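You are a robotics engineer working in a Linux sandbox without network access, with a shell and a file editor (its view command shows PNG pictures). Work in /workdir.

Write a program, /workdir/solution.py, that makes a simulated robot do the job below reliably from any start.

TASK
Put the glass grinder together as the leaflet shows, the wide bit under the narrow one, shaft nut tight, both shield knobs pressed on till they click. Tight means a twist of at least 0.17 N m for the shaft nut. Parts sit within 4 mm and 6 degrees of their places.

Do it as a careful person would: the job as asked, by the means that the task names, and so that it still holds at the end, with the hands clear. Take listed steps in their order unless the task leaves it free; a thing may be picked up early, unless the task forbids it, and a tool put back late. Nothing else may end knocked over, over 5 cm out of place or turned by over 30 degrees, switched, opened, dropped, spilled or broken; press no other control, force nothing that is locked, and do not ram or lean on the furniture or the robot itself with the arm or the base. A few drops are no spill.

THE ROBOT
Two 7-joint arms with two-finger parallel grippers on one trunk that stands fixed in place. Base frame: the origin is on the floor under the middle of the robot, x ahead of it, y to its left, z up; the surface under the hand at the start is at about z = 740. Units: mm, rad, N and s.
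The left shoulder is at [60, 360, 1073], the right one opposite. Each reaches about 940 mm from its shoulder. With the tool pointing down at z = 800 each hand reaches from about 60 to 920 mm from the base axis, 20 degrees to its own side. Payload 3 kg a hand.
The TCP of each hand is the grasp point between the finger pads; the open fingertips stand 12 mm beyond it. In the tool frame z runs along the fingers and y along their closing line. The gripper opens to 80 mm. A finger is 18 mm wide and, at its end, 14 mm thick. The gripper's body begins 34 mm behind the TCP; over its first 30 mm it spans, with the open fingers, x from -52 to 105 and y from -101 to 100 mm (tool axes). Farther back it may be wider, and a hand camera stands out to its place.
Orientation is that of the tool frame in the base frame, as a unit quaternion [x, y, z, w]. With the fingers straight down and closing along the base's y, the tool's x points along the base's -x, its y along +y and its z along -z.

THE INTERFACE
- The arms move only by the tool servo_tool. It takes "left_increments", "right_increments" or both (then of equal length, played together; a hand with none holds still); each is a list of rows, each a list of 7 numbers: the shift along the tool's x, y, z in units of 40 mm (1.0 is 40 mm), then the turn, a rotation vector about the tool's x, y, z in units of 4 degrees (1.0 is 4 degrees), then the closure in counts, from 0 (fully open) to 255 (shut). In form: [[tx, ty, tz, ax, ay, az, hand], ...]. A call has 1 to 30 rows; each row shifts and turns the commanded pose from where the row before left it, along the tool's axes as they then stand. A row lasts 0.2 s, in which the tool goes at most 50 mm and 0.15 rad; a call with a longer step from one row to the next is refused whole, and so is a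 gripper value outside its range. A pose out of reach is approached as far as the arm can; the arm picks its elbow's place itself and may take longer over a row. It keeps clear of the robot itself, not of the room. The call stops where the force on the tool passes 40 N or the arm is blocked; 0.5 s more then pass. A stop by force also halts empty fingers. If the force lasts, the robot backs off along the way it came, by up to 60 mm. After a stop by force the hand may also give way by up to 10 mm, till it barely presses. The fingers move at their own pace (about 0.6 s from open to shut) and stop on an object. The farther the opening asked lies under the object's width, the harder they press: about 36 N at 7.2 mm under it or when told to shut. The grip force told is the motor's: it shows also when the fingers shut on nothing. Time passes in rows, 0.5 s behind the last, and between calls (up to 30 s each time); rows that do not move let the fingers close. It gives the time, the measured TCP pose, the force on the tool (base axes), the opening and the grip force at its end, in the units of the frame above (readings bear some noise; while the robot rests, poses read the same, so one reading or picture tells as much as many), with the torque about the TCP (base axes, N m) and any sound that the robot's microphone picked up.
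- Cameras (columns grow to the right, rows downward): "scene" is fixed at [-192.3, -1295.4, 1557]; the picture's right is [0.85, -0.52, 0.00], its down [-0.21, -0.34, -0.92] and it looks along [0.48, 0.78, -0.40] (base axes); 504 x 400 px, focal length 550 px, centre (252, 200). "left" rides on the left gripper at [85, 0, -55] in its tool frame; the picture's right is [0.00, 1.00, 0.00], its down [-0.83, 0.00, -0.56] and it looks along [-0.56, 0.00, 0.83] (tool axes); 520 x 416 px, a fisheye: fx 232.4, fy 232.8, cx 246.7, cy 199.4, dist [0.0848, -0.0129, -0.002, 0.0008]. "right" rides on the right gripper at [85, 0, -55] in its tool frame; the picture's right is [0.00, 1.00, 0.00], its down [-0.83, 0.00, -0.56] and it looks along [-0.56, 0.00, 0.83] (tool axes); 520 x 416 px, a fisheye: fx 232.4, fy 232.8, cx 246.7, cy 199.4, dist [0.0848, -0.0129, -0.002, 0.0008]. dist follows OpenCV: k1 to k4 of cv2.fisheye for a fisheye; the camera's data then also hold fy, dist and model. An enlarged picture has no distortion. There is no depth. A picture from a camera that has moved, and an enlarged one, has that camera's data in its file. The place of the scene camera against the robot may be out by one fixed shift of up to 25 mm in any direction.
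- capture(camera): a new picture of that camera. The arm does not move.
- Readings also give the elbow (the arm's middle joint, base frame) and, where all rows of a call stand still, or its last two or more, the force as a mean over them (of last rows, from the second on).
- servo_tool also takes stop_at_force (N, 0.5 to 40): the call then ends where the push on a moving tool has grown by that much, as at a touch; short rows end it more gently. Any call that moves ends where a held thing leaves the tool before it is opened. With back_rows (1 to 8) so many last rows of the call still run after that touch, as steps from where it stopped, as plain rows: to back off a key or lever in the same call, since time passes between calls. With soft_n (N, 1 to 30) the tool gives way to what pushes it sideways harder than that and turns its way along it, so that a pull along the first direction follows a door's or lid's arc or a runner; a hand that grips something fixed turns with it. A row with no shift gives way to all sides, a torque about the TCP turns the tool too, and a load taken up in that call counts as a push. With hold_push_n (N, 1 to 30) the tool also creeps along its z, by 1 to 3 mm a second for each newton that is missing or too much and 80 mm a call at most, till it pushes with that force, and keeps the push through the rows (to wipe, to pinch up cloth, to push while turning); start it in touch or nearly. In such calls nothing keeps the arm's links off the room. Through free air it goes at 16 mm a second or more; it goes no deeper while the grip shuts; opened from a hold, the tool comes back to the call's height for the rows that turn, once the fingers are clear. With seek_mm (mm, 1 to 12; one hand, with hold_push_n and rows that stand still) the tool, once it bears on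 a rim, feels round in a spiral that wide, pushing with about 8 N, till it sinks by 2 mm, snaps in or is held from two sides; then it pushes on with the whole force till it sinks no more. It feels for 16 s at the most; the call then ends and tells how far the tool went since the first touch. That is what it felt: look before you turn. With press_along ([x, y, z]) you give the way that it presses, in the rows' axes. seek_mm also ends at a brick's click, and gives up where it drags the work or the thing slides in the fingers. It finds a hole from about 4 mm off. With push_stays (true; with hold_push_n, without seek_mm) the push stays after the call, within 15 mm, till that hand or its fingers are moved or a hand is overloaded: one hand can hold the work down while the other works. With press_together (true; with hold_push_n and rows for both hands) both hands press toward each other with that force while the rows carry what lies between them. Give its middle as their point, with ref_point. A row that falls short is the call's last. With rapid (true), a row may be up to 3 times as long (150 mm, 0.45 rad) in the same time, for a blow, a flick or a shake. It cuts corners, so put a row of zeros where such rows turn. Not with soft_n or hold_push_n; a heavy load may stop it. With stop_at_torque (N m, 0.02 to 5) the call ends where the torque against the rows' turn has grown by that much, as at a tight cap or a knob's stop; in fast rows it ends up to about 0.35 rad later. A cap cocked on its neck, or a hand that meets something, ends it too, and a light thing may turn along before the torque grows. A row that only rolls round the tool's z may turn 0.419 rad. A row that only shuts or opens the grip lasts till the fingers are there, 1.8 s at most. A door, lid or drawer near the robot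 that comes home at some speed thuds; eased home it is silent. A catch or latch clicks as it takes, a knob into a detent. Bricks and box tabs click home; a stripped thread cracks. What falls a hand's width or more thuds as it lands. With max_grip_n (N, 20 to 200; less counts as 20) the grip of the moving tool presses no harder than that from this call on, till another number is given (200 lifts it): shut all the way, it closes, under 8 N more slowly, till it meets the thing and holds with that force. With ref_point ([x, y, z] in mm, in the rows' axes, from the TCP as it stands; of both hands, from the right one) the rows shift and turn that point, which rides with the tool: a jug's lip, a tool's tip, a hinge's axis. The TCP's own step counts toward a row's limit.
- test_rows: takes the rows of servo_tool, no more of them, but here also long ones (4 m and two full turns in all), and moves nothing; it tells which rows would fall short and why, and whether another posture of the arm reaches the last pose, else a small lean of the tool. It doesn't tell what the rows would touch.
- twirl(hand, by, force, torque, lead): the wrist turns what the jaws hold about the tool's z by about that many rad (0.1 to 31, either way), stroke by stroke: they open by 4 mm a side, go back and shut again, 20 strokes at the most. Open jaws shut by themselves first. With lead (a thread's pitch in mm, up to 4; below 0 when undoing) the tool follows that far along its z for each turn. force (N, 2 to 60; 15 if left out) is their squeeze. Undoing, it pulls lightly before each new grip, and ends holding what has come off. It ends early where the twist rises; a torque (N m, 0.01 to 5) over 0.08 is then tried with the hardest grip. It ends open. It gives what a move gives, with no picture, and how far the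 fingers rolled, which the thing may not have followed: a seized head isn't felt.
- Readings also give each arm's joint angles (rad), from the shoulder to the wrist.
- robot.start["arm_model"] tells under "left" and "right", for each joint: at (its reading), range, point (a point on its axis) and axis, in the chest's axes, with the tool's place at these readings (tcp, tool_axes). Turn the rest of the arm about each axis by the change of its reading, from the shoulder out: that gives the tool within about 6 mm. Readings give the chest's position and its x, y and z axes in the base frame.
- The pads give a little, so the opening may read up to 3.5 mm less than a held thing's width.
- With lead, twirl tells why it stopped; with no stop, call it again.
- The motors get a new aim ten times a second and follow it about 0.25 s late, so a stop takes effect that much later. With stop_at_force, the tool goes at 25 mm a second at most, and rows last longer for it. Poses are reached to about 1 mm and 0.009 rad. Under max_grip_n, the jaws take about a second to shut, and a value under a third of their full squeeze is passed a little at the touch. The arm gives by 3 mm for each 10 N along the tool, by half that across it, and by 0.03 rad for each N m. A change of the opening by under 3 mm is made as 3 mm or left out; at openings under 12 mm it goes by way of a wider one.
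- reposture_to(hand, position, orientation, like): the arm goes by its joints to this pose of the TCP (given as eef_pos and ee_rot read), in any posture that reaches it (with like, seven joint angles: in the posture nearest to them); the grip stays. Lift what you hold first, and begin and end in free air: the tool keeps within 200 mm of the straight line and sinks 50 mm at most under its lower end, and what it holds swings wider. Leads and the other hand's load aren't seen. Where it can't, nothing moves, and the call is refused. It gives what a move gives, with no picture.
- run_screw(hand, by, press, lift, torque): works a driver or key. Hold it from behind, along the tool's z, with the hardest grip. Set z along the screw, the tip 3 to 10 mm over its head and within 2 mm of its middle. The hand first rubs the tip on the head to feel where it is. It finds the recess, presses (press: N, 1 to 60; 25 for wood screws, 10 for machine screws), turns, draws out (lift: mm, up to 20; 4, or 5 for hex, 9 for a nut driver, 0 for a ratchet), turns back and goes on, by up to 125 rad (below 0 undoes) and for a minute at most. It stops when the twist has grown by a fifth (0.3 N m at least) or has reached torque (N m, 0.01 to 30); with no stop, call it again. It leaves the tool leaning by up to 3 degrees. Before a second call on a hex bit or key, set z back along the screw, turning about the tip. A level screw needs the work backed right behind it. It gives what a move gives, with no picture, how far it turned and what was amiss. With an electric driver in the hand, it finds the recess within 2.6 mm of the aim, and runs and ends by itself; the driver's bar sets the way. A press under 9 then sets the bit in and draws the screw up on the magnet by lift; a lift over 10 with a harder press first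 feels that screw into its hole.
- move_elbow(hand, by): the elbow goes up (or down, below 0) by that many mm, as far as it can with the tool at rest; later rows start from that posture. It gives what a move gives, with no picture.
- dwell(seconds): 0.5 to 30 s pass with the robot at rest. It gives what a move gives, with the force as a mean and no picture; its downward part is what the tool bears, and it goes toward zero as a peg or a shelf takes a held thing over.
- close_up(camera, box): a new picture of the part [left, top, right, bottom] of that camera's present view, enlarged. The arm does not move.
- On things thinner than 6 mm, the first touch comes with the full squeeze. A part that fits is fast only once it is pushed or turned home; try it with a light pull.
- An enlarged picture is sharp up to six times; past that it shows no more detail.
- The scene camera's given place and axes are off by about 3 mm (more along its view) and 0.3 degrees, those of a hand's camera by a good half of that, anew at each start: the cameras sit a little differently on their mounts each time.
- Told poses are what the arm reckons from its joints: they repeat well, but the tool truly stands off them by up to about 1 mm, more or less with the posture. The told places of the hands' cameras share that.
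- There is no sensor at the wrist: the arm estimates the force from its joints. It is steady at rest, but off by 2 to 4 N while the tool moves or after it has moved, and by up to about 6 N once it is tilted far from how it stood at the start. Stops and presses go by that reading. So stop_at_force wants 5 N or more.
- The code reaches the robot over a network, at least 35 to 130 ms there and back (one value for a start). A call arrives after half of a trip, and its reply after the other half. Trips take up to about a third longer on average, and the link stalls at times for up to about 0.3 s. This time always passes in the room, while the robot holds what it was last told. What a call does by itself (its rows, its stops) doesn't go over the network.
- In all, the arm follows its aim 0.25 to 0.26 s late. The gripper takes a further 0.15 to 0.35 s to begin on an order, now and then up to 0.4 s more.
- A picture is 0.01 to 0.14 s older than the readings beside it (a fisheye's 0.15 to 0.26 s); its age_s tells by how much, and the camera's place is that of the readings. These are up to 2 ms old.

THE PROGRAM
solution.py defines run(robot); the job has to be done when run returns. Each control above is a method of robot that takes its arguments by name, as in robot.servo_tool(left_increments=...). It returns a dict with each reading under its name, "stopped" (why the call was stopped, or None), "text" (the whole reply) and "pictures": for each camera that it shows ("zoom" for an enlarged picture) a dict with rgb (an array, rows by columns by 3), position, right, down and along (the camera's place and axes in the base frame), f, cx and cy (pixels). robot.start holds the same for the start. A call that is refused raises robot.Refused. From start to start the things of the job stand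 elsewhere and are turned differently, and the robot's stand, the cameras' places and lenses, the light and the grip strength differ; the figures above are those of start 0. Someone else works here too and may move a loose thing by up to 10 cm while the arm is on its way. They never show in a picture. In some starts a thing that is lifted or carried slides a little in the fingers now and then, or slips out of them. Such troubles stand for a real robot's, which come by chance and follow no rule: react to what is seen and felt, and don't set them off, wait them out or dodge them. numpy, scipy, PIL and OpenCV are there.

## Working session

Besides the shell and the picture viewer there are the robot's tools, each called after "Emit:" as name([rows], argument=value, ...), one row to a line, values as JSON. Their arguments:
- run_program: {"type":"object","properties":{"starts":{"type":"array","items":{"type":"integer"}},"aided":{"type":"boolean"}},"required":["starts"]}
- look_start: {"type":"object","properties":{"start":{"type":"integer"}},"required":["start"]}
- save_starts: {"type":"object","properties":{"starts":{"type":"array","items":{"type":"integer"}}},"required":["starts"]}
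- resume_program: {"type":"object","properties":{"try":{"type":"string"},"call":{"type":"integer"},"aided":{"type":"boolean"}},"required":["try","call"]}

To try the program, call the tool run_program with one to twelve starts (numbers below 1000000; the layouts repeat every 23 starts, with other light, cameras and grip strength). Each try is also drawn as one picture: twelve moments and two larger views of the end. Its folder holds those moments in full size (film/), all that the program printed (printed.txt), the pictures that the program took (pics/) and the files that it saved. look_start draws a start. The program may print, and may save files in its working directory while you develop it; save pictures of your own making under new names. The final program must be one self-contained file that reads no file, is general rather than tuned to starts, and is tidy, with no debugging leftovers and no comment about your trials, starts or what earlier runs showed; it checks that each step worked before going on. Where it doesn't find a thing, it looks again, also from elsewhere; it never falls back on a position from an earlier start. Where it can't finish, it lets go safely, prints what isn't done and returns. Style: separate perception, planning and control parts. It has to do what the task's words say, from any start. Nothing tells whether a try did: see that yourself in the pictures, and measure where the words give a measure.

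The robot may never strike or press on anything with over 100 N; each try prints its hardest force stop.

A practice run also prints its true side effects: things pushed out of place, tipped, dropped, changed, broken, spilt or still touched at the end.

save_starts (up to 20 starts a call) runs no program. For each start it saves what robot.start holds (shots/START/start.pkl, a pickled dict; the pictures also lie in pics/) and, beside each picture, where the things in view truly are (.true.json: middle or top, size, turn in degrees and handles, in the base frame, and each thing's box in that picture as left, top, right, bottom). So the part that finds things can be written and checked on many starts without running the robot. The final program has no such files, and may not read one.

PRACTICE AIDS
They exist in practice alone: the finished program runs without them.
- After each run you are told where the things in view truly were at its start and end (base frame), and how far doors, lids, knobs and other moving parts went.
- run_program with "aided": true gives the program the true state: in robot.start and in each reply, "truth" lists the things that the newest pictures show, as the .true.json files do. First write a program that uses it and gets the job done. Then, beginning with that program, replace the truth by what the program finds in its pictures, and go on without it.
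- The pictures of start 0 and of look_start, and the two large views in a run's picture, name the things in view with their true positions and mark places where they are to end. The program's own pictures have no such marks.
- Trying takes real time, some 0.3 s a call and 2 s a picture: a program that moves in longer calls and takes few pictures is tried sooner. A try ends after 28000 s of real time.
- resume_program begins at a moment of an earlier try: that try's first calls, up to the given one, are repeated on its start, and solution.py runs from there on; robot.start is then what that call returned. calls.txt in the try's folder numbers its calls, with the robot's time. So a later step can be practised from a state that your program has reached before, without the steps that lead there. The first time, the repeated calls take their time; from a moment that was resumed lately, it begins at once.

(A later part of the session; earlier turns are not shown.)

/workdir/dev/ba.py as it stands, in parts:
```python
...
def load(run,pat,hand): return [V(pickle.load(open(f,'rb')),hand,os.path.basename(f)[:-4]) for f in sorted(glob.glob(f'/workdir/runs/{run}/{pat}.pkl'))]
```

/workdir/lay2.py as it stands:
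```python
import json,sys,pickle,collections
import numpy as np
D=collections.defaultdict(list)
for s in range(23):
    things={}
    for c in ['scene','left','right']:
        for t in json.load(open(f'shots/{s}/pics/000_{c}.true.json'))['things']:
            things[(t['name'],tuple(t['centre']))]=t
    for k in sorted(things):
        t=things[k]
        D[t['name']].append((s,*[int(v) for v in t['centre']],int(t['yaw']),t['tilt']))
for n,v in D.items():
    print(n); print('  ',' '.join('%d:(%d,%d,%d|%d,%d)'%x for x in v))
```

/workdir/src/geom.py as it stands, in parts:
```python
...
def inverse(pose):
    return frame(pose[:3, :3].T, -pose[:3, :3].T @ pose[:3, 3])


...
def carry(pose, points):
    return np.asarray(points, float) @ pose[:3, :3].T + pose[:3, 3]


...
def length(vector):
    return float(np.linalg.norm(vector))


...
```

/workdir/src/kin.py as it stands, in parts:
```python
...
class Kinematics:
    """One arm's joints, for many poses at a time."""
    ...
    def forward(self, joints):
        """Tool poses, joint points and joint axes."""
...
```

```bash
cd /workdir; ls runs/003_start0 runs/004_start0 runs/007_start0 runs/008_start0 | tr '\n' ' ' | cut -c1-2500; python3 lay2.py
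```

```text
runs/003_start0: a0.pkl a0.png calls.txt film film.png pics printed.txt solution.py z0.pkl z0.png z1.pkl z1.png z2.pkl z2.png z3.pkl z3.png z4.pkl z4.png z5.pkl z5.png z6.pkl z6.png z7.pkl z7.png z8.pkl z8.png  runs/004_start0: calls.txt film film.png p01.pkl p01.png p02.pkl p02.png p03.pkl p03.png p04.pkl p04.png p05.pkl p05.png p06.pkl p06.png p07.pkl p07.png p08.pkl p08.png p09.pkl p09.png p10.pkl p10.png p11.pkl p11.png p12.pkl p12.png p13.pkl p13.png p14.pkl p14.png p15.pkl p15.png pics printed.txt solution.py  runs/007_start0: calls.txt film film.png pics printed.txt solution.py  runs/008_start0: B0.pkl B0_0.pkl B0_1.pkl B0_2.pkl B1.pkl B1_0.pkl B1_1.pkl B1_2.pkl B2.pkl B2_0.pkl B2_1.pkl B2_2.pkl B3.pkl B3_0.pkl B3_1.pkl B3_2.pkl B4.pkl B4_0.pkl B4_1.pkl B4_2.pkl Fl0_0.pkl Fl0_2.pkl Fl128_0.pkl Fl128_2.pkl Fl200_0.pkl Fl200_2.pkl Fl255_0.pkl Fl255_2.pkl Fr0_0.pkl Fr0_2.pkl Fr128_0.pkl Fr128_2.pkl Fr200_0.pkl Fr200_2.pkl Fr255_0.pkl Fr255_2.pkl G0.pkl G0_0.pkl G1.pkl G1_0.pkl G2.pkl G2_0.pkl G3.pkl G3_0.pkl H0.pkl H0_0.pkl H0_1.pkl H0_2.pkl H0_3.pkl H0_4.pkl H1.pkl H1_0.pkl H1_1.pkl H1_2.pkl H1_3.pkl H1_4.pkl H2.pkl H2_0.pkl H2_1.pkl H2_2.pkl H2_3.pkl H2_4.pkl H3.pkl H3_0.pkl H3_1.pkl H3_2.pkl H3_3.pkl H3_4.pkl H4.pkl H4_0.pkl H4_1.pkl H4_2.pkl H4_3.pkl H4_4.pkl H5.pkl H5_0.pkl H5_1.pkl H5_2.pkl H5_3.pkl H5_4.pkl H6.pkl H6_0.pkl H6_1.pkl H6_2.pkl H6_3.pkl H6_4.pkl K0.pkl K0_0.pkl K1.pkl K1_0.pkl K2.pkl K2_0.pkl K3.pkl K3_0.pkl L0.pkl L1.pkl S0.pkl S0_0.pkl S0_1.pkl S1.pkl S1_0.pkl S1_1.pkl S2.pkl S2_0.pkl S2_1.pkl S3.pkl S3_0.pkl S3_1.pkl T0.pkl T0_0.pkl T0_1.pkl T1.pkl T1_0.pkl T1_1.pkl T2.pkl T2_0.pkl T2_1.pkl T3.pkl T3_0.pkl T3_1.pkl T4.pkl T4_0.pkl T4_1.pkl calls.txt fe0.pkl fe1.pkl fe2.pkl fi0.pkl fi1.pkl film film.png kn0.pkl kn1.pkl kn2.pkl nb0.pkl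 nb1.pkl nb2.pkl nut0.pkl nut1.pkl nut2.pkl pics printed.txt se0.pkl se1.pkl se2.pkl solution.py sp0.pkl sp1.pkl wb0.pkl wb1.pkl wb2.pkl wb3.pkl 
eye shield
   0:(563,656,750|-177,0) 1:(780,610,750|-27,0) 2:(659,722,750|-29,0) 3:(572,700,750|6,0) 4:(558,656,750|-28,0) 5:(600,603,750|-173,0) 6:(621,683,750|169,0) 7:(703,665,750|-136,0) 8:(639,602,750|-1,0) 9:(673,774,750|161,0) 10:(556,556,750|128,0) 11:(658,662,750|-21,0) 12:(597,756,750|164,0) 13:(785,581,750|23,0) 14:(564,659,750|-16,0) 15:(602,656,750|11,0) 16:(643,696,750|-160,0) 17:(606,648,750|-174,0) 18:(477,629,750|11,0) 19:(737,569,750|-14,0) 20:(666,614,750|0,0) 21:(649,660,750|15,0) 22:(646,624,750|-31,0)
filler block
   0:(744,-119,752|79,90) 1:(558,-89,752|-117,0) 2:(729,-166,752|-36,0) 3:(587,91,748|-17,90) 4:(471,-175,752|131,0) 5:(918,-209,752|-28,0) 6:(867,-238,752|9,0) 7:(532,207,752|167,0) 8:(549,-288,748|31,90) 9:(518,287,752|78,0) 10:(473,127,752|-6,0) 11:(818,-265,752|-155,0) 12:(653,-156,752|170,0) 13:(650,-63,752|86,90) 14:(770,210,752|20,0) 15:(860,-239,752|180,0) 16:(901,-148,752|81,0) 17:(531,11,766|37,0) 18:(492,18,752|34,0) 19:(810,-356,752|-62,0) 20:(583,-381,752|83,0) 21:(508,-42,752|-85,0) 22:(830,172,752|136,0)
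grinder housing
   0:(665,190,815|-1,0) 1:(740,141,815|-90,0) 2:(649,250,815|-91,0) 3:(650,253,815|15,0) 4:(703,196,815|-94,0) 5:(695,84,815|88,0) 6:(538,176,815|-172,0) 7:(697,212,815|-179,0) 8:(655,130,815|-90,0) 9:(654,295,815|-90,0) 10:(676,89,815|-176,0) 11:(594,211,815|-10,0) 12:(680,299,815|-3,0) 13:(655,80,815|-90,0) 14:(625,191,815|91,0) 15:(677,188,815|-92,0) 16:(622,182,815|-89,0) 17:(679,234,815|159,0) 18:(664,184,815|-88,0) 19:(542,91,815|9,0) 20:(548,49,815|172,0) 21:(662,184,815|-20,0) 22:(562,110,815|179,0)
narrow grinding bit
   0:(544,-246,750|91,0) 1:(638,-183,764|116,0) 2:(591,96,748|4,90) 3:(724,84,748|120,90) 4:(665,-87,764|-158,0) 5:(728,-135,750|-131,0) 6:(692,-88,764|-85,0) 7:(811,-25,750|150,0) 8:(489,-270,750|151,0) 9:(796,167,750|-94,0) 10:(463,-37,750|-44,0) 11:(693,-136,750|-168,0) 12:(522,263,750|-8,0) 13:(574,-362,750|-96,0) 14:(509,-144,750|135,0) 15:(804,-50,750|-78,0) 16:(735,34,750|78,0) 17:(624,-229,750|-26,0) 18:(614,-238,750|68,0) 19:(689,-345,750|-147,0) 20:(563,-329,748|2,90) 21:(485,70,750|-98,0) 22:(560,-56,750|88,0)
narrow splash guard
   0:(850,-101,794|3,2) 0:(853,-146,794|3,2) 1:(879,-181,794|6,2) 1:(883,-226,794|6,2) 2:(900,-83,794|-4,2) 2:(903,-38,794|-4,2) 3:(882,-47,794|26,2) 3:(902,-87,794|26,2) 4:(835,-124,794|4,2) 4:(838,-169,794|4,2) 5:(818,-216,794|1,2) 5:(819,-261,794|1,2) 6:(843,-139,794|0,2) 6:(843,-94,794|0,2) 7:(785,-117,794|4,2) 7:(788,-162,794|4,2) 8:(834,-222,794|-12,2) 8:(843,-178,794|-12,2) 9:(834,-11,794|9,2) 9:(841,-55,794|9,2) 10:(844,-154,794|6,2) 10:(849,-199,794|6,2) 11:(846,-104,794|3,2) 11:(848,-149,794|3,2) 12:(812,5,794|6,2) 12:(817,-40,794|6,2) 13:(842,-272,794|-19,2) 13:(857,-230,794|-19,2) 14:(825,-141,794|-5,2) 14:(829,-97,794|-5,2) 15:(826,-96,794|2,2) 15:(827,-141,794|2,2) 16:(815,-138,794|0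,2) 16:(815,-93,794|0,2) 17:(852,-152,794|-14,2) 17:(863,-108,794|-14,2) 18:(850,-105,794|15,2) 18:(862,-149,794|15,2) 19:(880,-204,794|10,2) 19:(888,-248,794|10,2) 20:(804,-196,794|0,2) 20:(805,-241,794|0,2) 21:(866,-118,794|-27,2) 21:(887,-78,794|-27,2) 22:(903,-151,794|-21,2) 22:(919,-109,794|-21,2)
shaft seal
   0:(400,170,744|-33,0) 1:(619,-94,758|-54,0) 2:(800,170,744|-42,0) 3:(461,313,744|-72,0) 4:(465,71,744|-35,0) 5:(466,12,744|124,0) 6:(638,-16,758|-125,0) 7:(507,-109,758|1,0) 8:(715,-7,744|-55,180) 9:(785,248,744|-106,0) 10:(615,-133,758|-162,0) 11:(777,99,744|-1,0) 12:(604,-12,758|84,0) 13:(452,-5,744|107,0) 14:(427,-55,744|-139,0) 15:(457,131,744|121,0) 16:(781,-267,744|-63,0) 17:(625,-316,744|41,0) 18:(571,31,751|-173,90) 19:(433,-285,744|171,0) 20:(747,-99,744|104,0) 21:(728,-74,744|173,0) 22:(579,-182,758|-31,0)
shield post
   0:(672,-184,818|-91,0) 0:(673,-129,818|-91,0) 1:(730,-221,818|-89,0) 1:(730,-166,818|-89,0) 2:(675,-135,818|-90,0) 2:(675,-80,818|-90,0) 3:(675,-135,818|-90,0) 3:(675,-80,818|-90,0) 4:(686,-128,818|-89,0) 4:(687,-183,818|-89,0) 5:(587,-303,818|-100,0) 5:(596,-249,818|-100,0) 6:(682,-122,818|-89,0) 6:(683,-177,818|-89,0) 7:(653,-130,818|-89,0) 7:(654,-185,818|-89,0) 8:(675,-235,818|-90,0) 8:(675,-180,818|-90,0) 9:(636,5,818|-88,0) 9:(638,-50,818|-88,0) 10:(686,-260,818|-90,0) 10:(686,-205,818|-90,0) 11:(654,-132,818|-85,0) 11:(659,-187,818|-85,0) 12:(675,-85,818|-90,0) 12:(675,-30,818|-90,0) 13:(675,-285,818|-90,0) 13:(675,-230,818|-90,0) 14:(689,-175,818|-90,0) 14:(689,-120,818|-90,0) 15:(675,-185,818|-90,0) 15:(675,-130,818|-90,0) 16:(659,-128,818|-89,0) 16:(661,-183,818|-89,0) 17:(675,-185,818|-90,0) 17:(675,-130,818|-90,0) 18:(675,-185,818|-90,0) 18:(675,-130,818|-90,0) 19:(675,-285,818|-90,0) 19:(675,-230,818|-90,0) 20:(675,-285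,818|-90,0) 20:(675,-230,818|-90,0) 21:(675,-185,818|-90,0) 21:(675,-130,818|-90,0) 22:(725,-235,818|-90,0) 22:(725,-180,818|-90,0)
straight fence
   0:(700,13,759|-161,10) 1:(720,-43,768|135,5) 2:(733,-209,752|179,0) 3:(552,-113,766|-87,0) 4:(682,-254,752|3,0) 5:(490,-279,766|153,0) 6:(539,-228,746|116,90) 7:(519,63,752|-164,0) 8:(614,-321,752|155,0) 9:(498,137,760|-14,8) 10:(476,-144,752|48,0) 11:(451,-140,746|-19,90) 12:(878,-154,752|18,0) 13:(490,-296,754|179,90) 14:(745,2,746|-95,90) 15:(477,27,752|-61,0) 16:(649,-283,752|109,0) 17:(492,138,752|72,0) 18:(747,13,754|-159,93) 19:(593,-370,746|-108,90) 20:(498,-200,752|70,0) 21:(604,-86,766|80,0) 22:(750,-306,752|-142,0)
water tray
   0:(564,450,755|41,0) 1:(561,412,755|-3,0) 2:(533,495,755|-26,0) 3:(606,491,755|-94,0) 4:(537,439,755|95,0) 5:(536,354,755|152,0) 6:(538,458,755|-73,0) 7:(591,430,755|-98,0) 8:(577,372,755|-164,0) 9:(544,540,755|-178,0) 10:(539,293,755|-177,0) 11:(562,441,755|-86,0) 12:(520,545,755|14,0) 13:(560,326,755|-153,0) 14:(565,461,755|-84,0) 15:(543,444,755|-118,0) 16:(503,450,755|-136,0) 17:(555,496,755|173,0) 18:(565,447,755|-11,0) 19:(554,352,755|45,0) 20:(515,326,755|174,0) 21:(428,454,755|-120,0) 22:(543,373,755|124,0)
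wick sponge
   0:(805,-13,761|-162,0) 1:(627,-286,761|-43,0) 2:(486,-147,761|61,0) 3:(774,43,761|-129,0) 4:(527,115,761|-41,0) 5:(682,-363,761|-110,0) 6:(503,-43,761|-24,0) 7:(476,-54,748|91,90) 8:(553,-5,752|-175,90) 9:(510,-141,761|31,0) 10:(528,-49,761|-171,0) 11:(800,-20,761|-3,0) 12:(508,-92,761|-127,0) 13:(796,117,761|53,0) 14:(485,10,761|99,0) 15:(622,46,762|95,54) 16:(495,139,761|-45,0) 17:(737,27,761|-9,0) 18:(516,122,761|-24,0) 19:(468,-165,761|90,0) 20:(774,75,761|37,0) 21:(874,-240,761|-128,0) 22:(774,-61,761|-25,0)
wide grinding bit
   0:(585,-269,752|155,0) 1:(834,-30,752|115,0) 2:(486,219,752|160,0) 3:(540,16,766|-156,0) 4:(765,-15,752|-8,0) 5:(436,-113,752|-100,90) 6:(480,14,752|-123,0) 7:(477,-180,752|90,90) 8:(785,40,752|15,0) 9:(533,-1,766|-113,0) 10:(561,-318,752|8,90) 11:(734,-236,752|170,0) 12:(728,87,752|-19,0) 13:(649,-324,752|153,0) 14:(841,-249,752|-167,0) 15:(750,21,752|158,0) 16:(495,-218,752|-22,0) 17:(486,-201,752|-168,0) 18:(527,-163,766|-94,0) 19:(723,-42,752|-96,0) 20:(649,-350,752|-48,0) 21:(483,-111,752|33,0) 22:(793,84,752|-130,0)
wide splash guard
   0:(856,-191,794|3,2) 1:(887,-271,794|6,2) 2:(897,-128,794|-4,2) 3:(921,-128,794|26,2) 4:(841,-214,794|4,2) 5:(820,-306,794|1,2) 6:(842,-184,794|0,2) 7:(792,-207,794|4,2) 8:(824,-266,794|-12,2) 9:(848,-100,794|9,2) 10:(853,-244,794|6,2) 11:(851,-194,794|3,2) 12:(822,-85,794|6,2) 13:(828,-315,794|-19,2) 14:(821,-186,794|-5,2) 15:(829,-186,794|2,2) 16:(815,-183,794|0,2) 17:(842,-196,794|-14,2) 18:(873,-192,794|15,2) 19:(895,-293,794|10,2) 20:(805,-286,794|0,2) 21:(846,-159,794|-27,2) 22:(888,-193,794|-21,2)
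work grid
   0:(765,392,748|8,0) 0:(780,605,748|-29,0) 1:(731,362,748|11,0) 1:(896,438,748|-95,0) 2:(717,532,748|6,0) 2:(897,616,748|120,0) 3:(760,515,748|0,0) 3:(906,526,748|-99,0) 4:(714,426,748|15,0) 4:(887,536,748|22,0) 5:(731,396,748|-179,0) 5:(889,374,748|-111,0) 6:(720,506,748|-16,0) 6:(920,519,748|-67,0) 7:(769,409,748|-8,0) 7:(929,467,748|96,0) 8:(770,437,748|7,0) 8:(927,453,748|-63,0) 9:(714,560,748|14,0) 9:(892,617,748|-5,0) 10:(755,390,748|10,0) 10:(940,475,748|-149,0) 11:(730,465,748|5,0) 11:(922,511,748|-155,0) 12:(708,499,748|-13,0) 12:(901,581,748|-153,0) 13:(768,333,748|6,0) 13:(896,396,748|-2,0) 14:(726,422,748|5,0) 14:(822,580,748|-74,0) 15:(759,472,748|-16,0) 15:(917,541,748|-88,0) 16:(735,459,748|-156,0) 16:(902,557,748|36,0) 17:(762,470,748|-6,0) 17:(902,635,748|-176,0) 18:(768,468,748|20,0) 18:(850,673,748|176,0) 19:(747,395,748|-10,0) 19:(885,382,748|-2,0) 20:(758,298,748|-20,0) 20:(901,513,748|143,0) 21:(697,466,748|1,0) 21:(892,602,748|-171,0) 22:(735,394,748|-15,0) 22:(907,566,748|17,0)
```

```bash
cd /workdir; python3 - <<'E'
import cv2,numpy as np
ims=[cv2.imread(f'runs/003_start0/z{i}.png') for i in range(9)]
print([i.shape for i in ims])
ims=[cv2.resize(i[::-1,::-1],(500,500)) for i in ims]
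cv2.imwrite('/tmp/m.png',np.vstack([np.hstack(ims[i:i+3]) for i in (0,3,6)]))
E
```

```text
[(520, 520, 3), (520, 520, 3), (520, 520, 3), (520, 520, 3), (520, 520, 3), (520, 520, 3), (520, 520, 3), (520, 520, 3), (520, 520, 3)]
```

View /tmp/m.png

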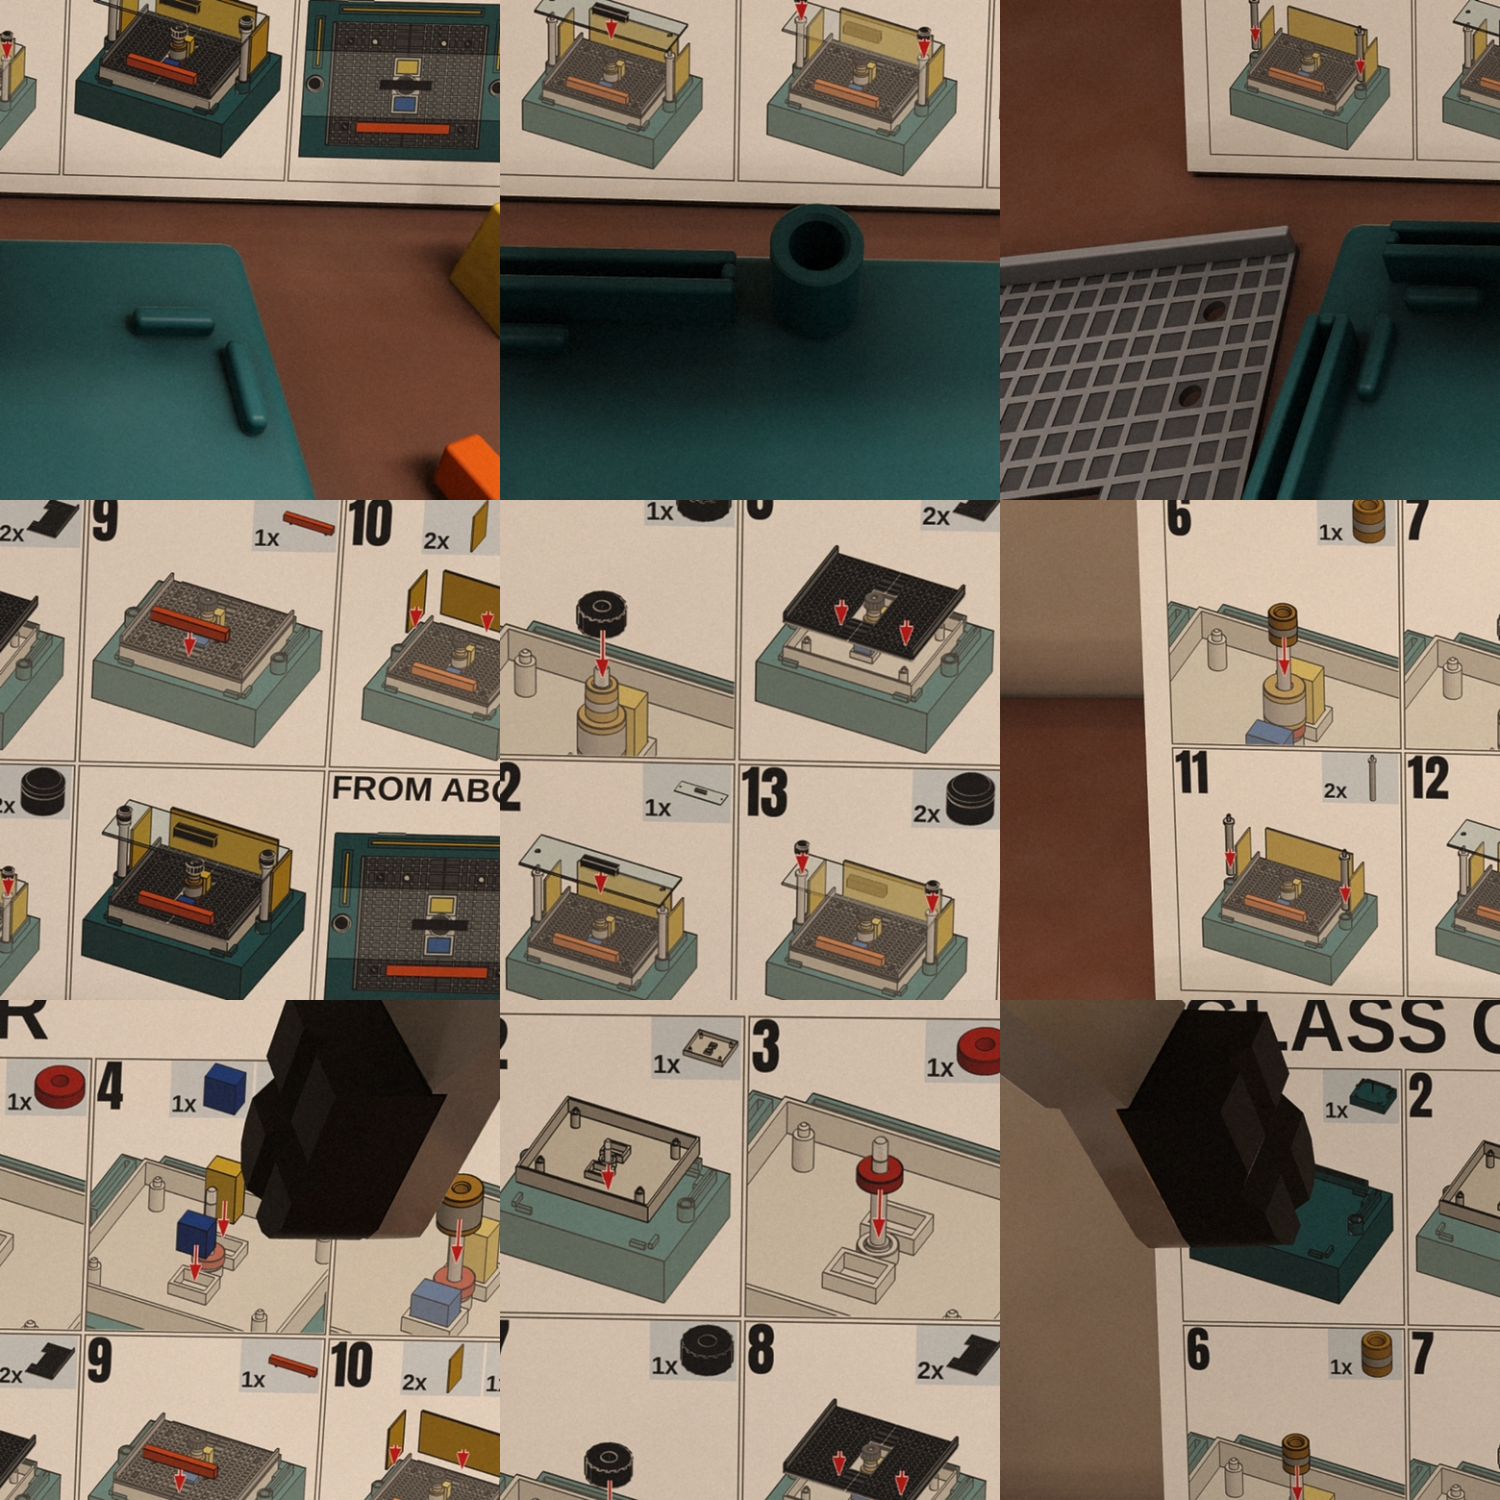

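```bash
cd /workdir
python3 - <<'E'
import pickle,sys
sys.path.insert(0,'dev')
from data import *
from kin import *
st=pickle.load(open('shots/0/start.pkl','rb'))
print(list(st.keys()))
for h in ('left','right'):
    K=Kinematics(st,h)
    print(h,K.points,K.axes,K.low,K.high,sep='\n')
    print('in tool',carry(inverse(K.tool),K.points[4:]))
    q=K.at.copy()
    for e in (0.47,0.56,0.7,0.9):
        q[3]=e;P=K.forward(q[None])[1][0];print(e,length(P[4]-P[0]),length(P[5]-P[1]))
E
sed -n 1,12p runs/009_start0/calls.txt | cut -c1-260
```

```text
['stopped', 'text', 'clock', 'left_eef_pos', 'left_ee_rot', 'left_ft_force', 'left_moment', 'left_grip_width', 'left_finger_force', 'left_joint angles', 'left_elbow', 'right_eef_pos', 'right_ee_rot', 'right_ft_force', 'right_moment', 'right_grip_width', 'right_finger_force', 'right_joint angles', 'right_elbow', 'chest position', 'chest axes', 'pictures', 'arm_model']
left
[[  59.86  360.12 1073.  ]
 [  59.86  360.12 1073.  ]
 [  30.65  362.81 1387.6 ]
 [ 111.66  349.24 1395.3 ]
 [ 485.59  287.49 1292.1 ]
 [ 485.59  287.49 1292.1 ]
 [ 572.59  273.23 1185.2 ]]
[[ 0.    0.   -1.  ]
 [ 0.09  1.    0.  ]
 [ 0.09 -0.01 -1.  ]
 [ 0.16  0.99  0.01]
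 [-0.88  0.14  0.46]
 [ 0.16  0.99 -0.  ]
 [-0.    0.    1.  ]]
[-2.86 -1.73 -2.86  0.1  -2.86 -0.58 -3.65]
[2.86 1.73 2.86 3.04 2.86 3.12 2.08]
in tool [[  86.89   14.08 -207.04]
 [  86.89   14.08 -207.04]
 [   0.04   -0.04 -100.  ]]
0.47 719.4060464476669 719.4060464476669
0.56 718.6355608112876 718.6355608112876
0.7 714.5711617580421 714.5711617580421
0.9 702.7551137541594 702.7551137541594
right
[[  60.14 -359.88 1073.  ]
 [  60.14 -359.88 1073.  ]
 [  -4.45 -372.   1382.1 ]
 [  72.44 -347.37 1399.1 ]
 [ 431.8  -237.73 1284.5 ]
 [ 431.8  -237.73 1284.5 ]
 [ 516.09 -212.59 1177.5 ]]
[[ 0.    0.    1.  ]
 [-0.18  0.98  0.  ]
 [-0.2  -0.04  0.98]
 [-0.3   0.95 -0.03]
 [ 0.84  0.25 -0.49]
 [-0.29  0.96  0.  ]
 [ 0.    0.   -1.  ]]
[-2.86 -1.73 -2.86  0.1  -2.86 -0.58 -3.65]
[2.86 1.73 2.86 3.04 2.86 3.12 2.08]
in tool [[  84.35  -25.04 -207.03]
 [  84.35  -25.04 -207.03]
 [   0.07    0.01 -100.  ]]
0.47 719.3703050358135 719.3703050358135
0.56 718.6002277039083 718.6002277039083
0.7 714.5366499135621 714.5366499135621
0.9 702.7221624572718 702.7221624572718
1 1.7 s servo_tool
2 3.0 s dwell
3 5.2 s servo_tool
4 6.5 s dwell
5 6.6 s close_up
6 6.7 s close_up
7 6.8 s close_up
8 6.9 s close_up
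9 7.0 s close_up
10 7.1 s close_up
11 8.7 s servo_tool
12 10.0 s dwell
```

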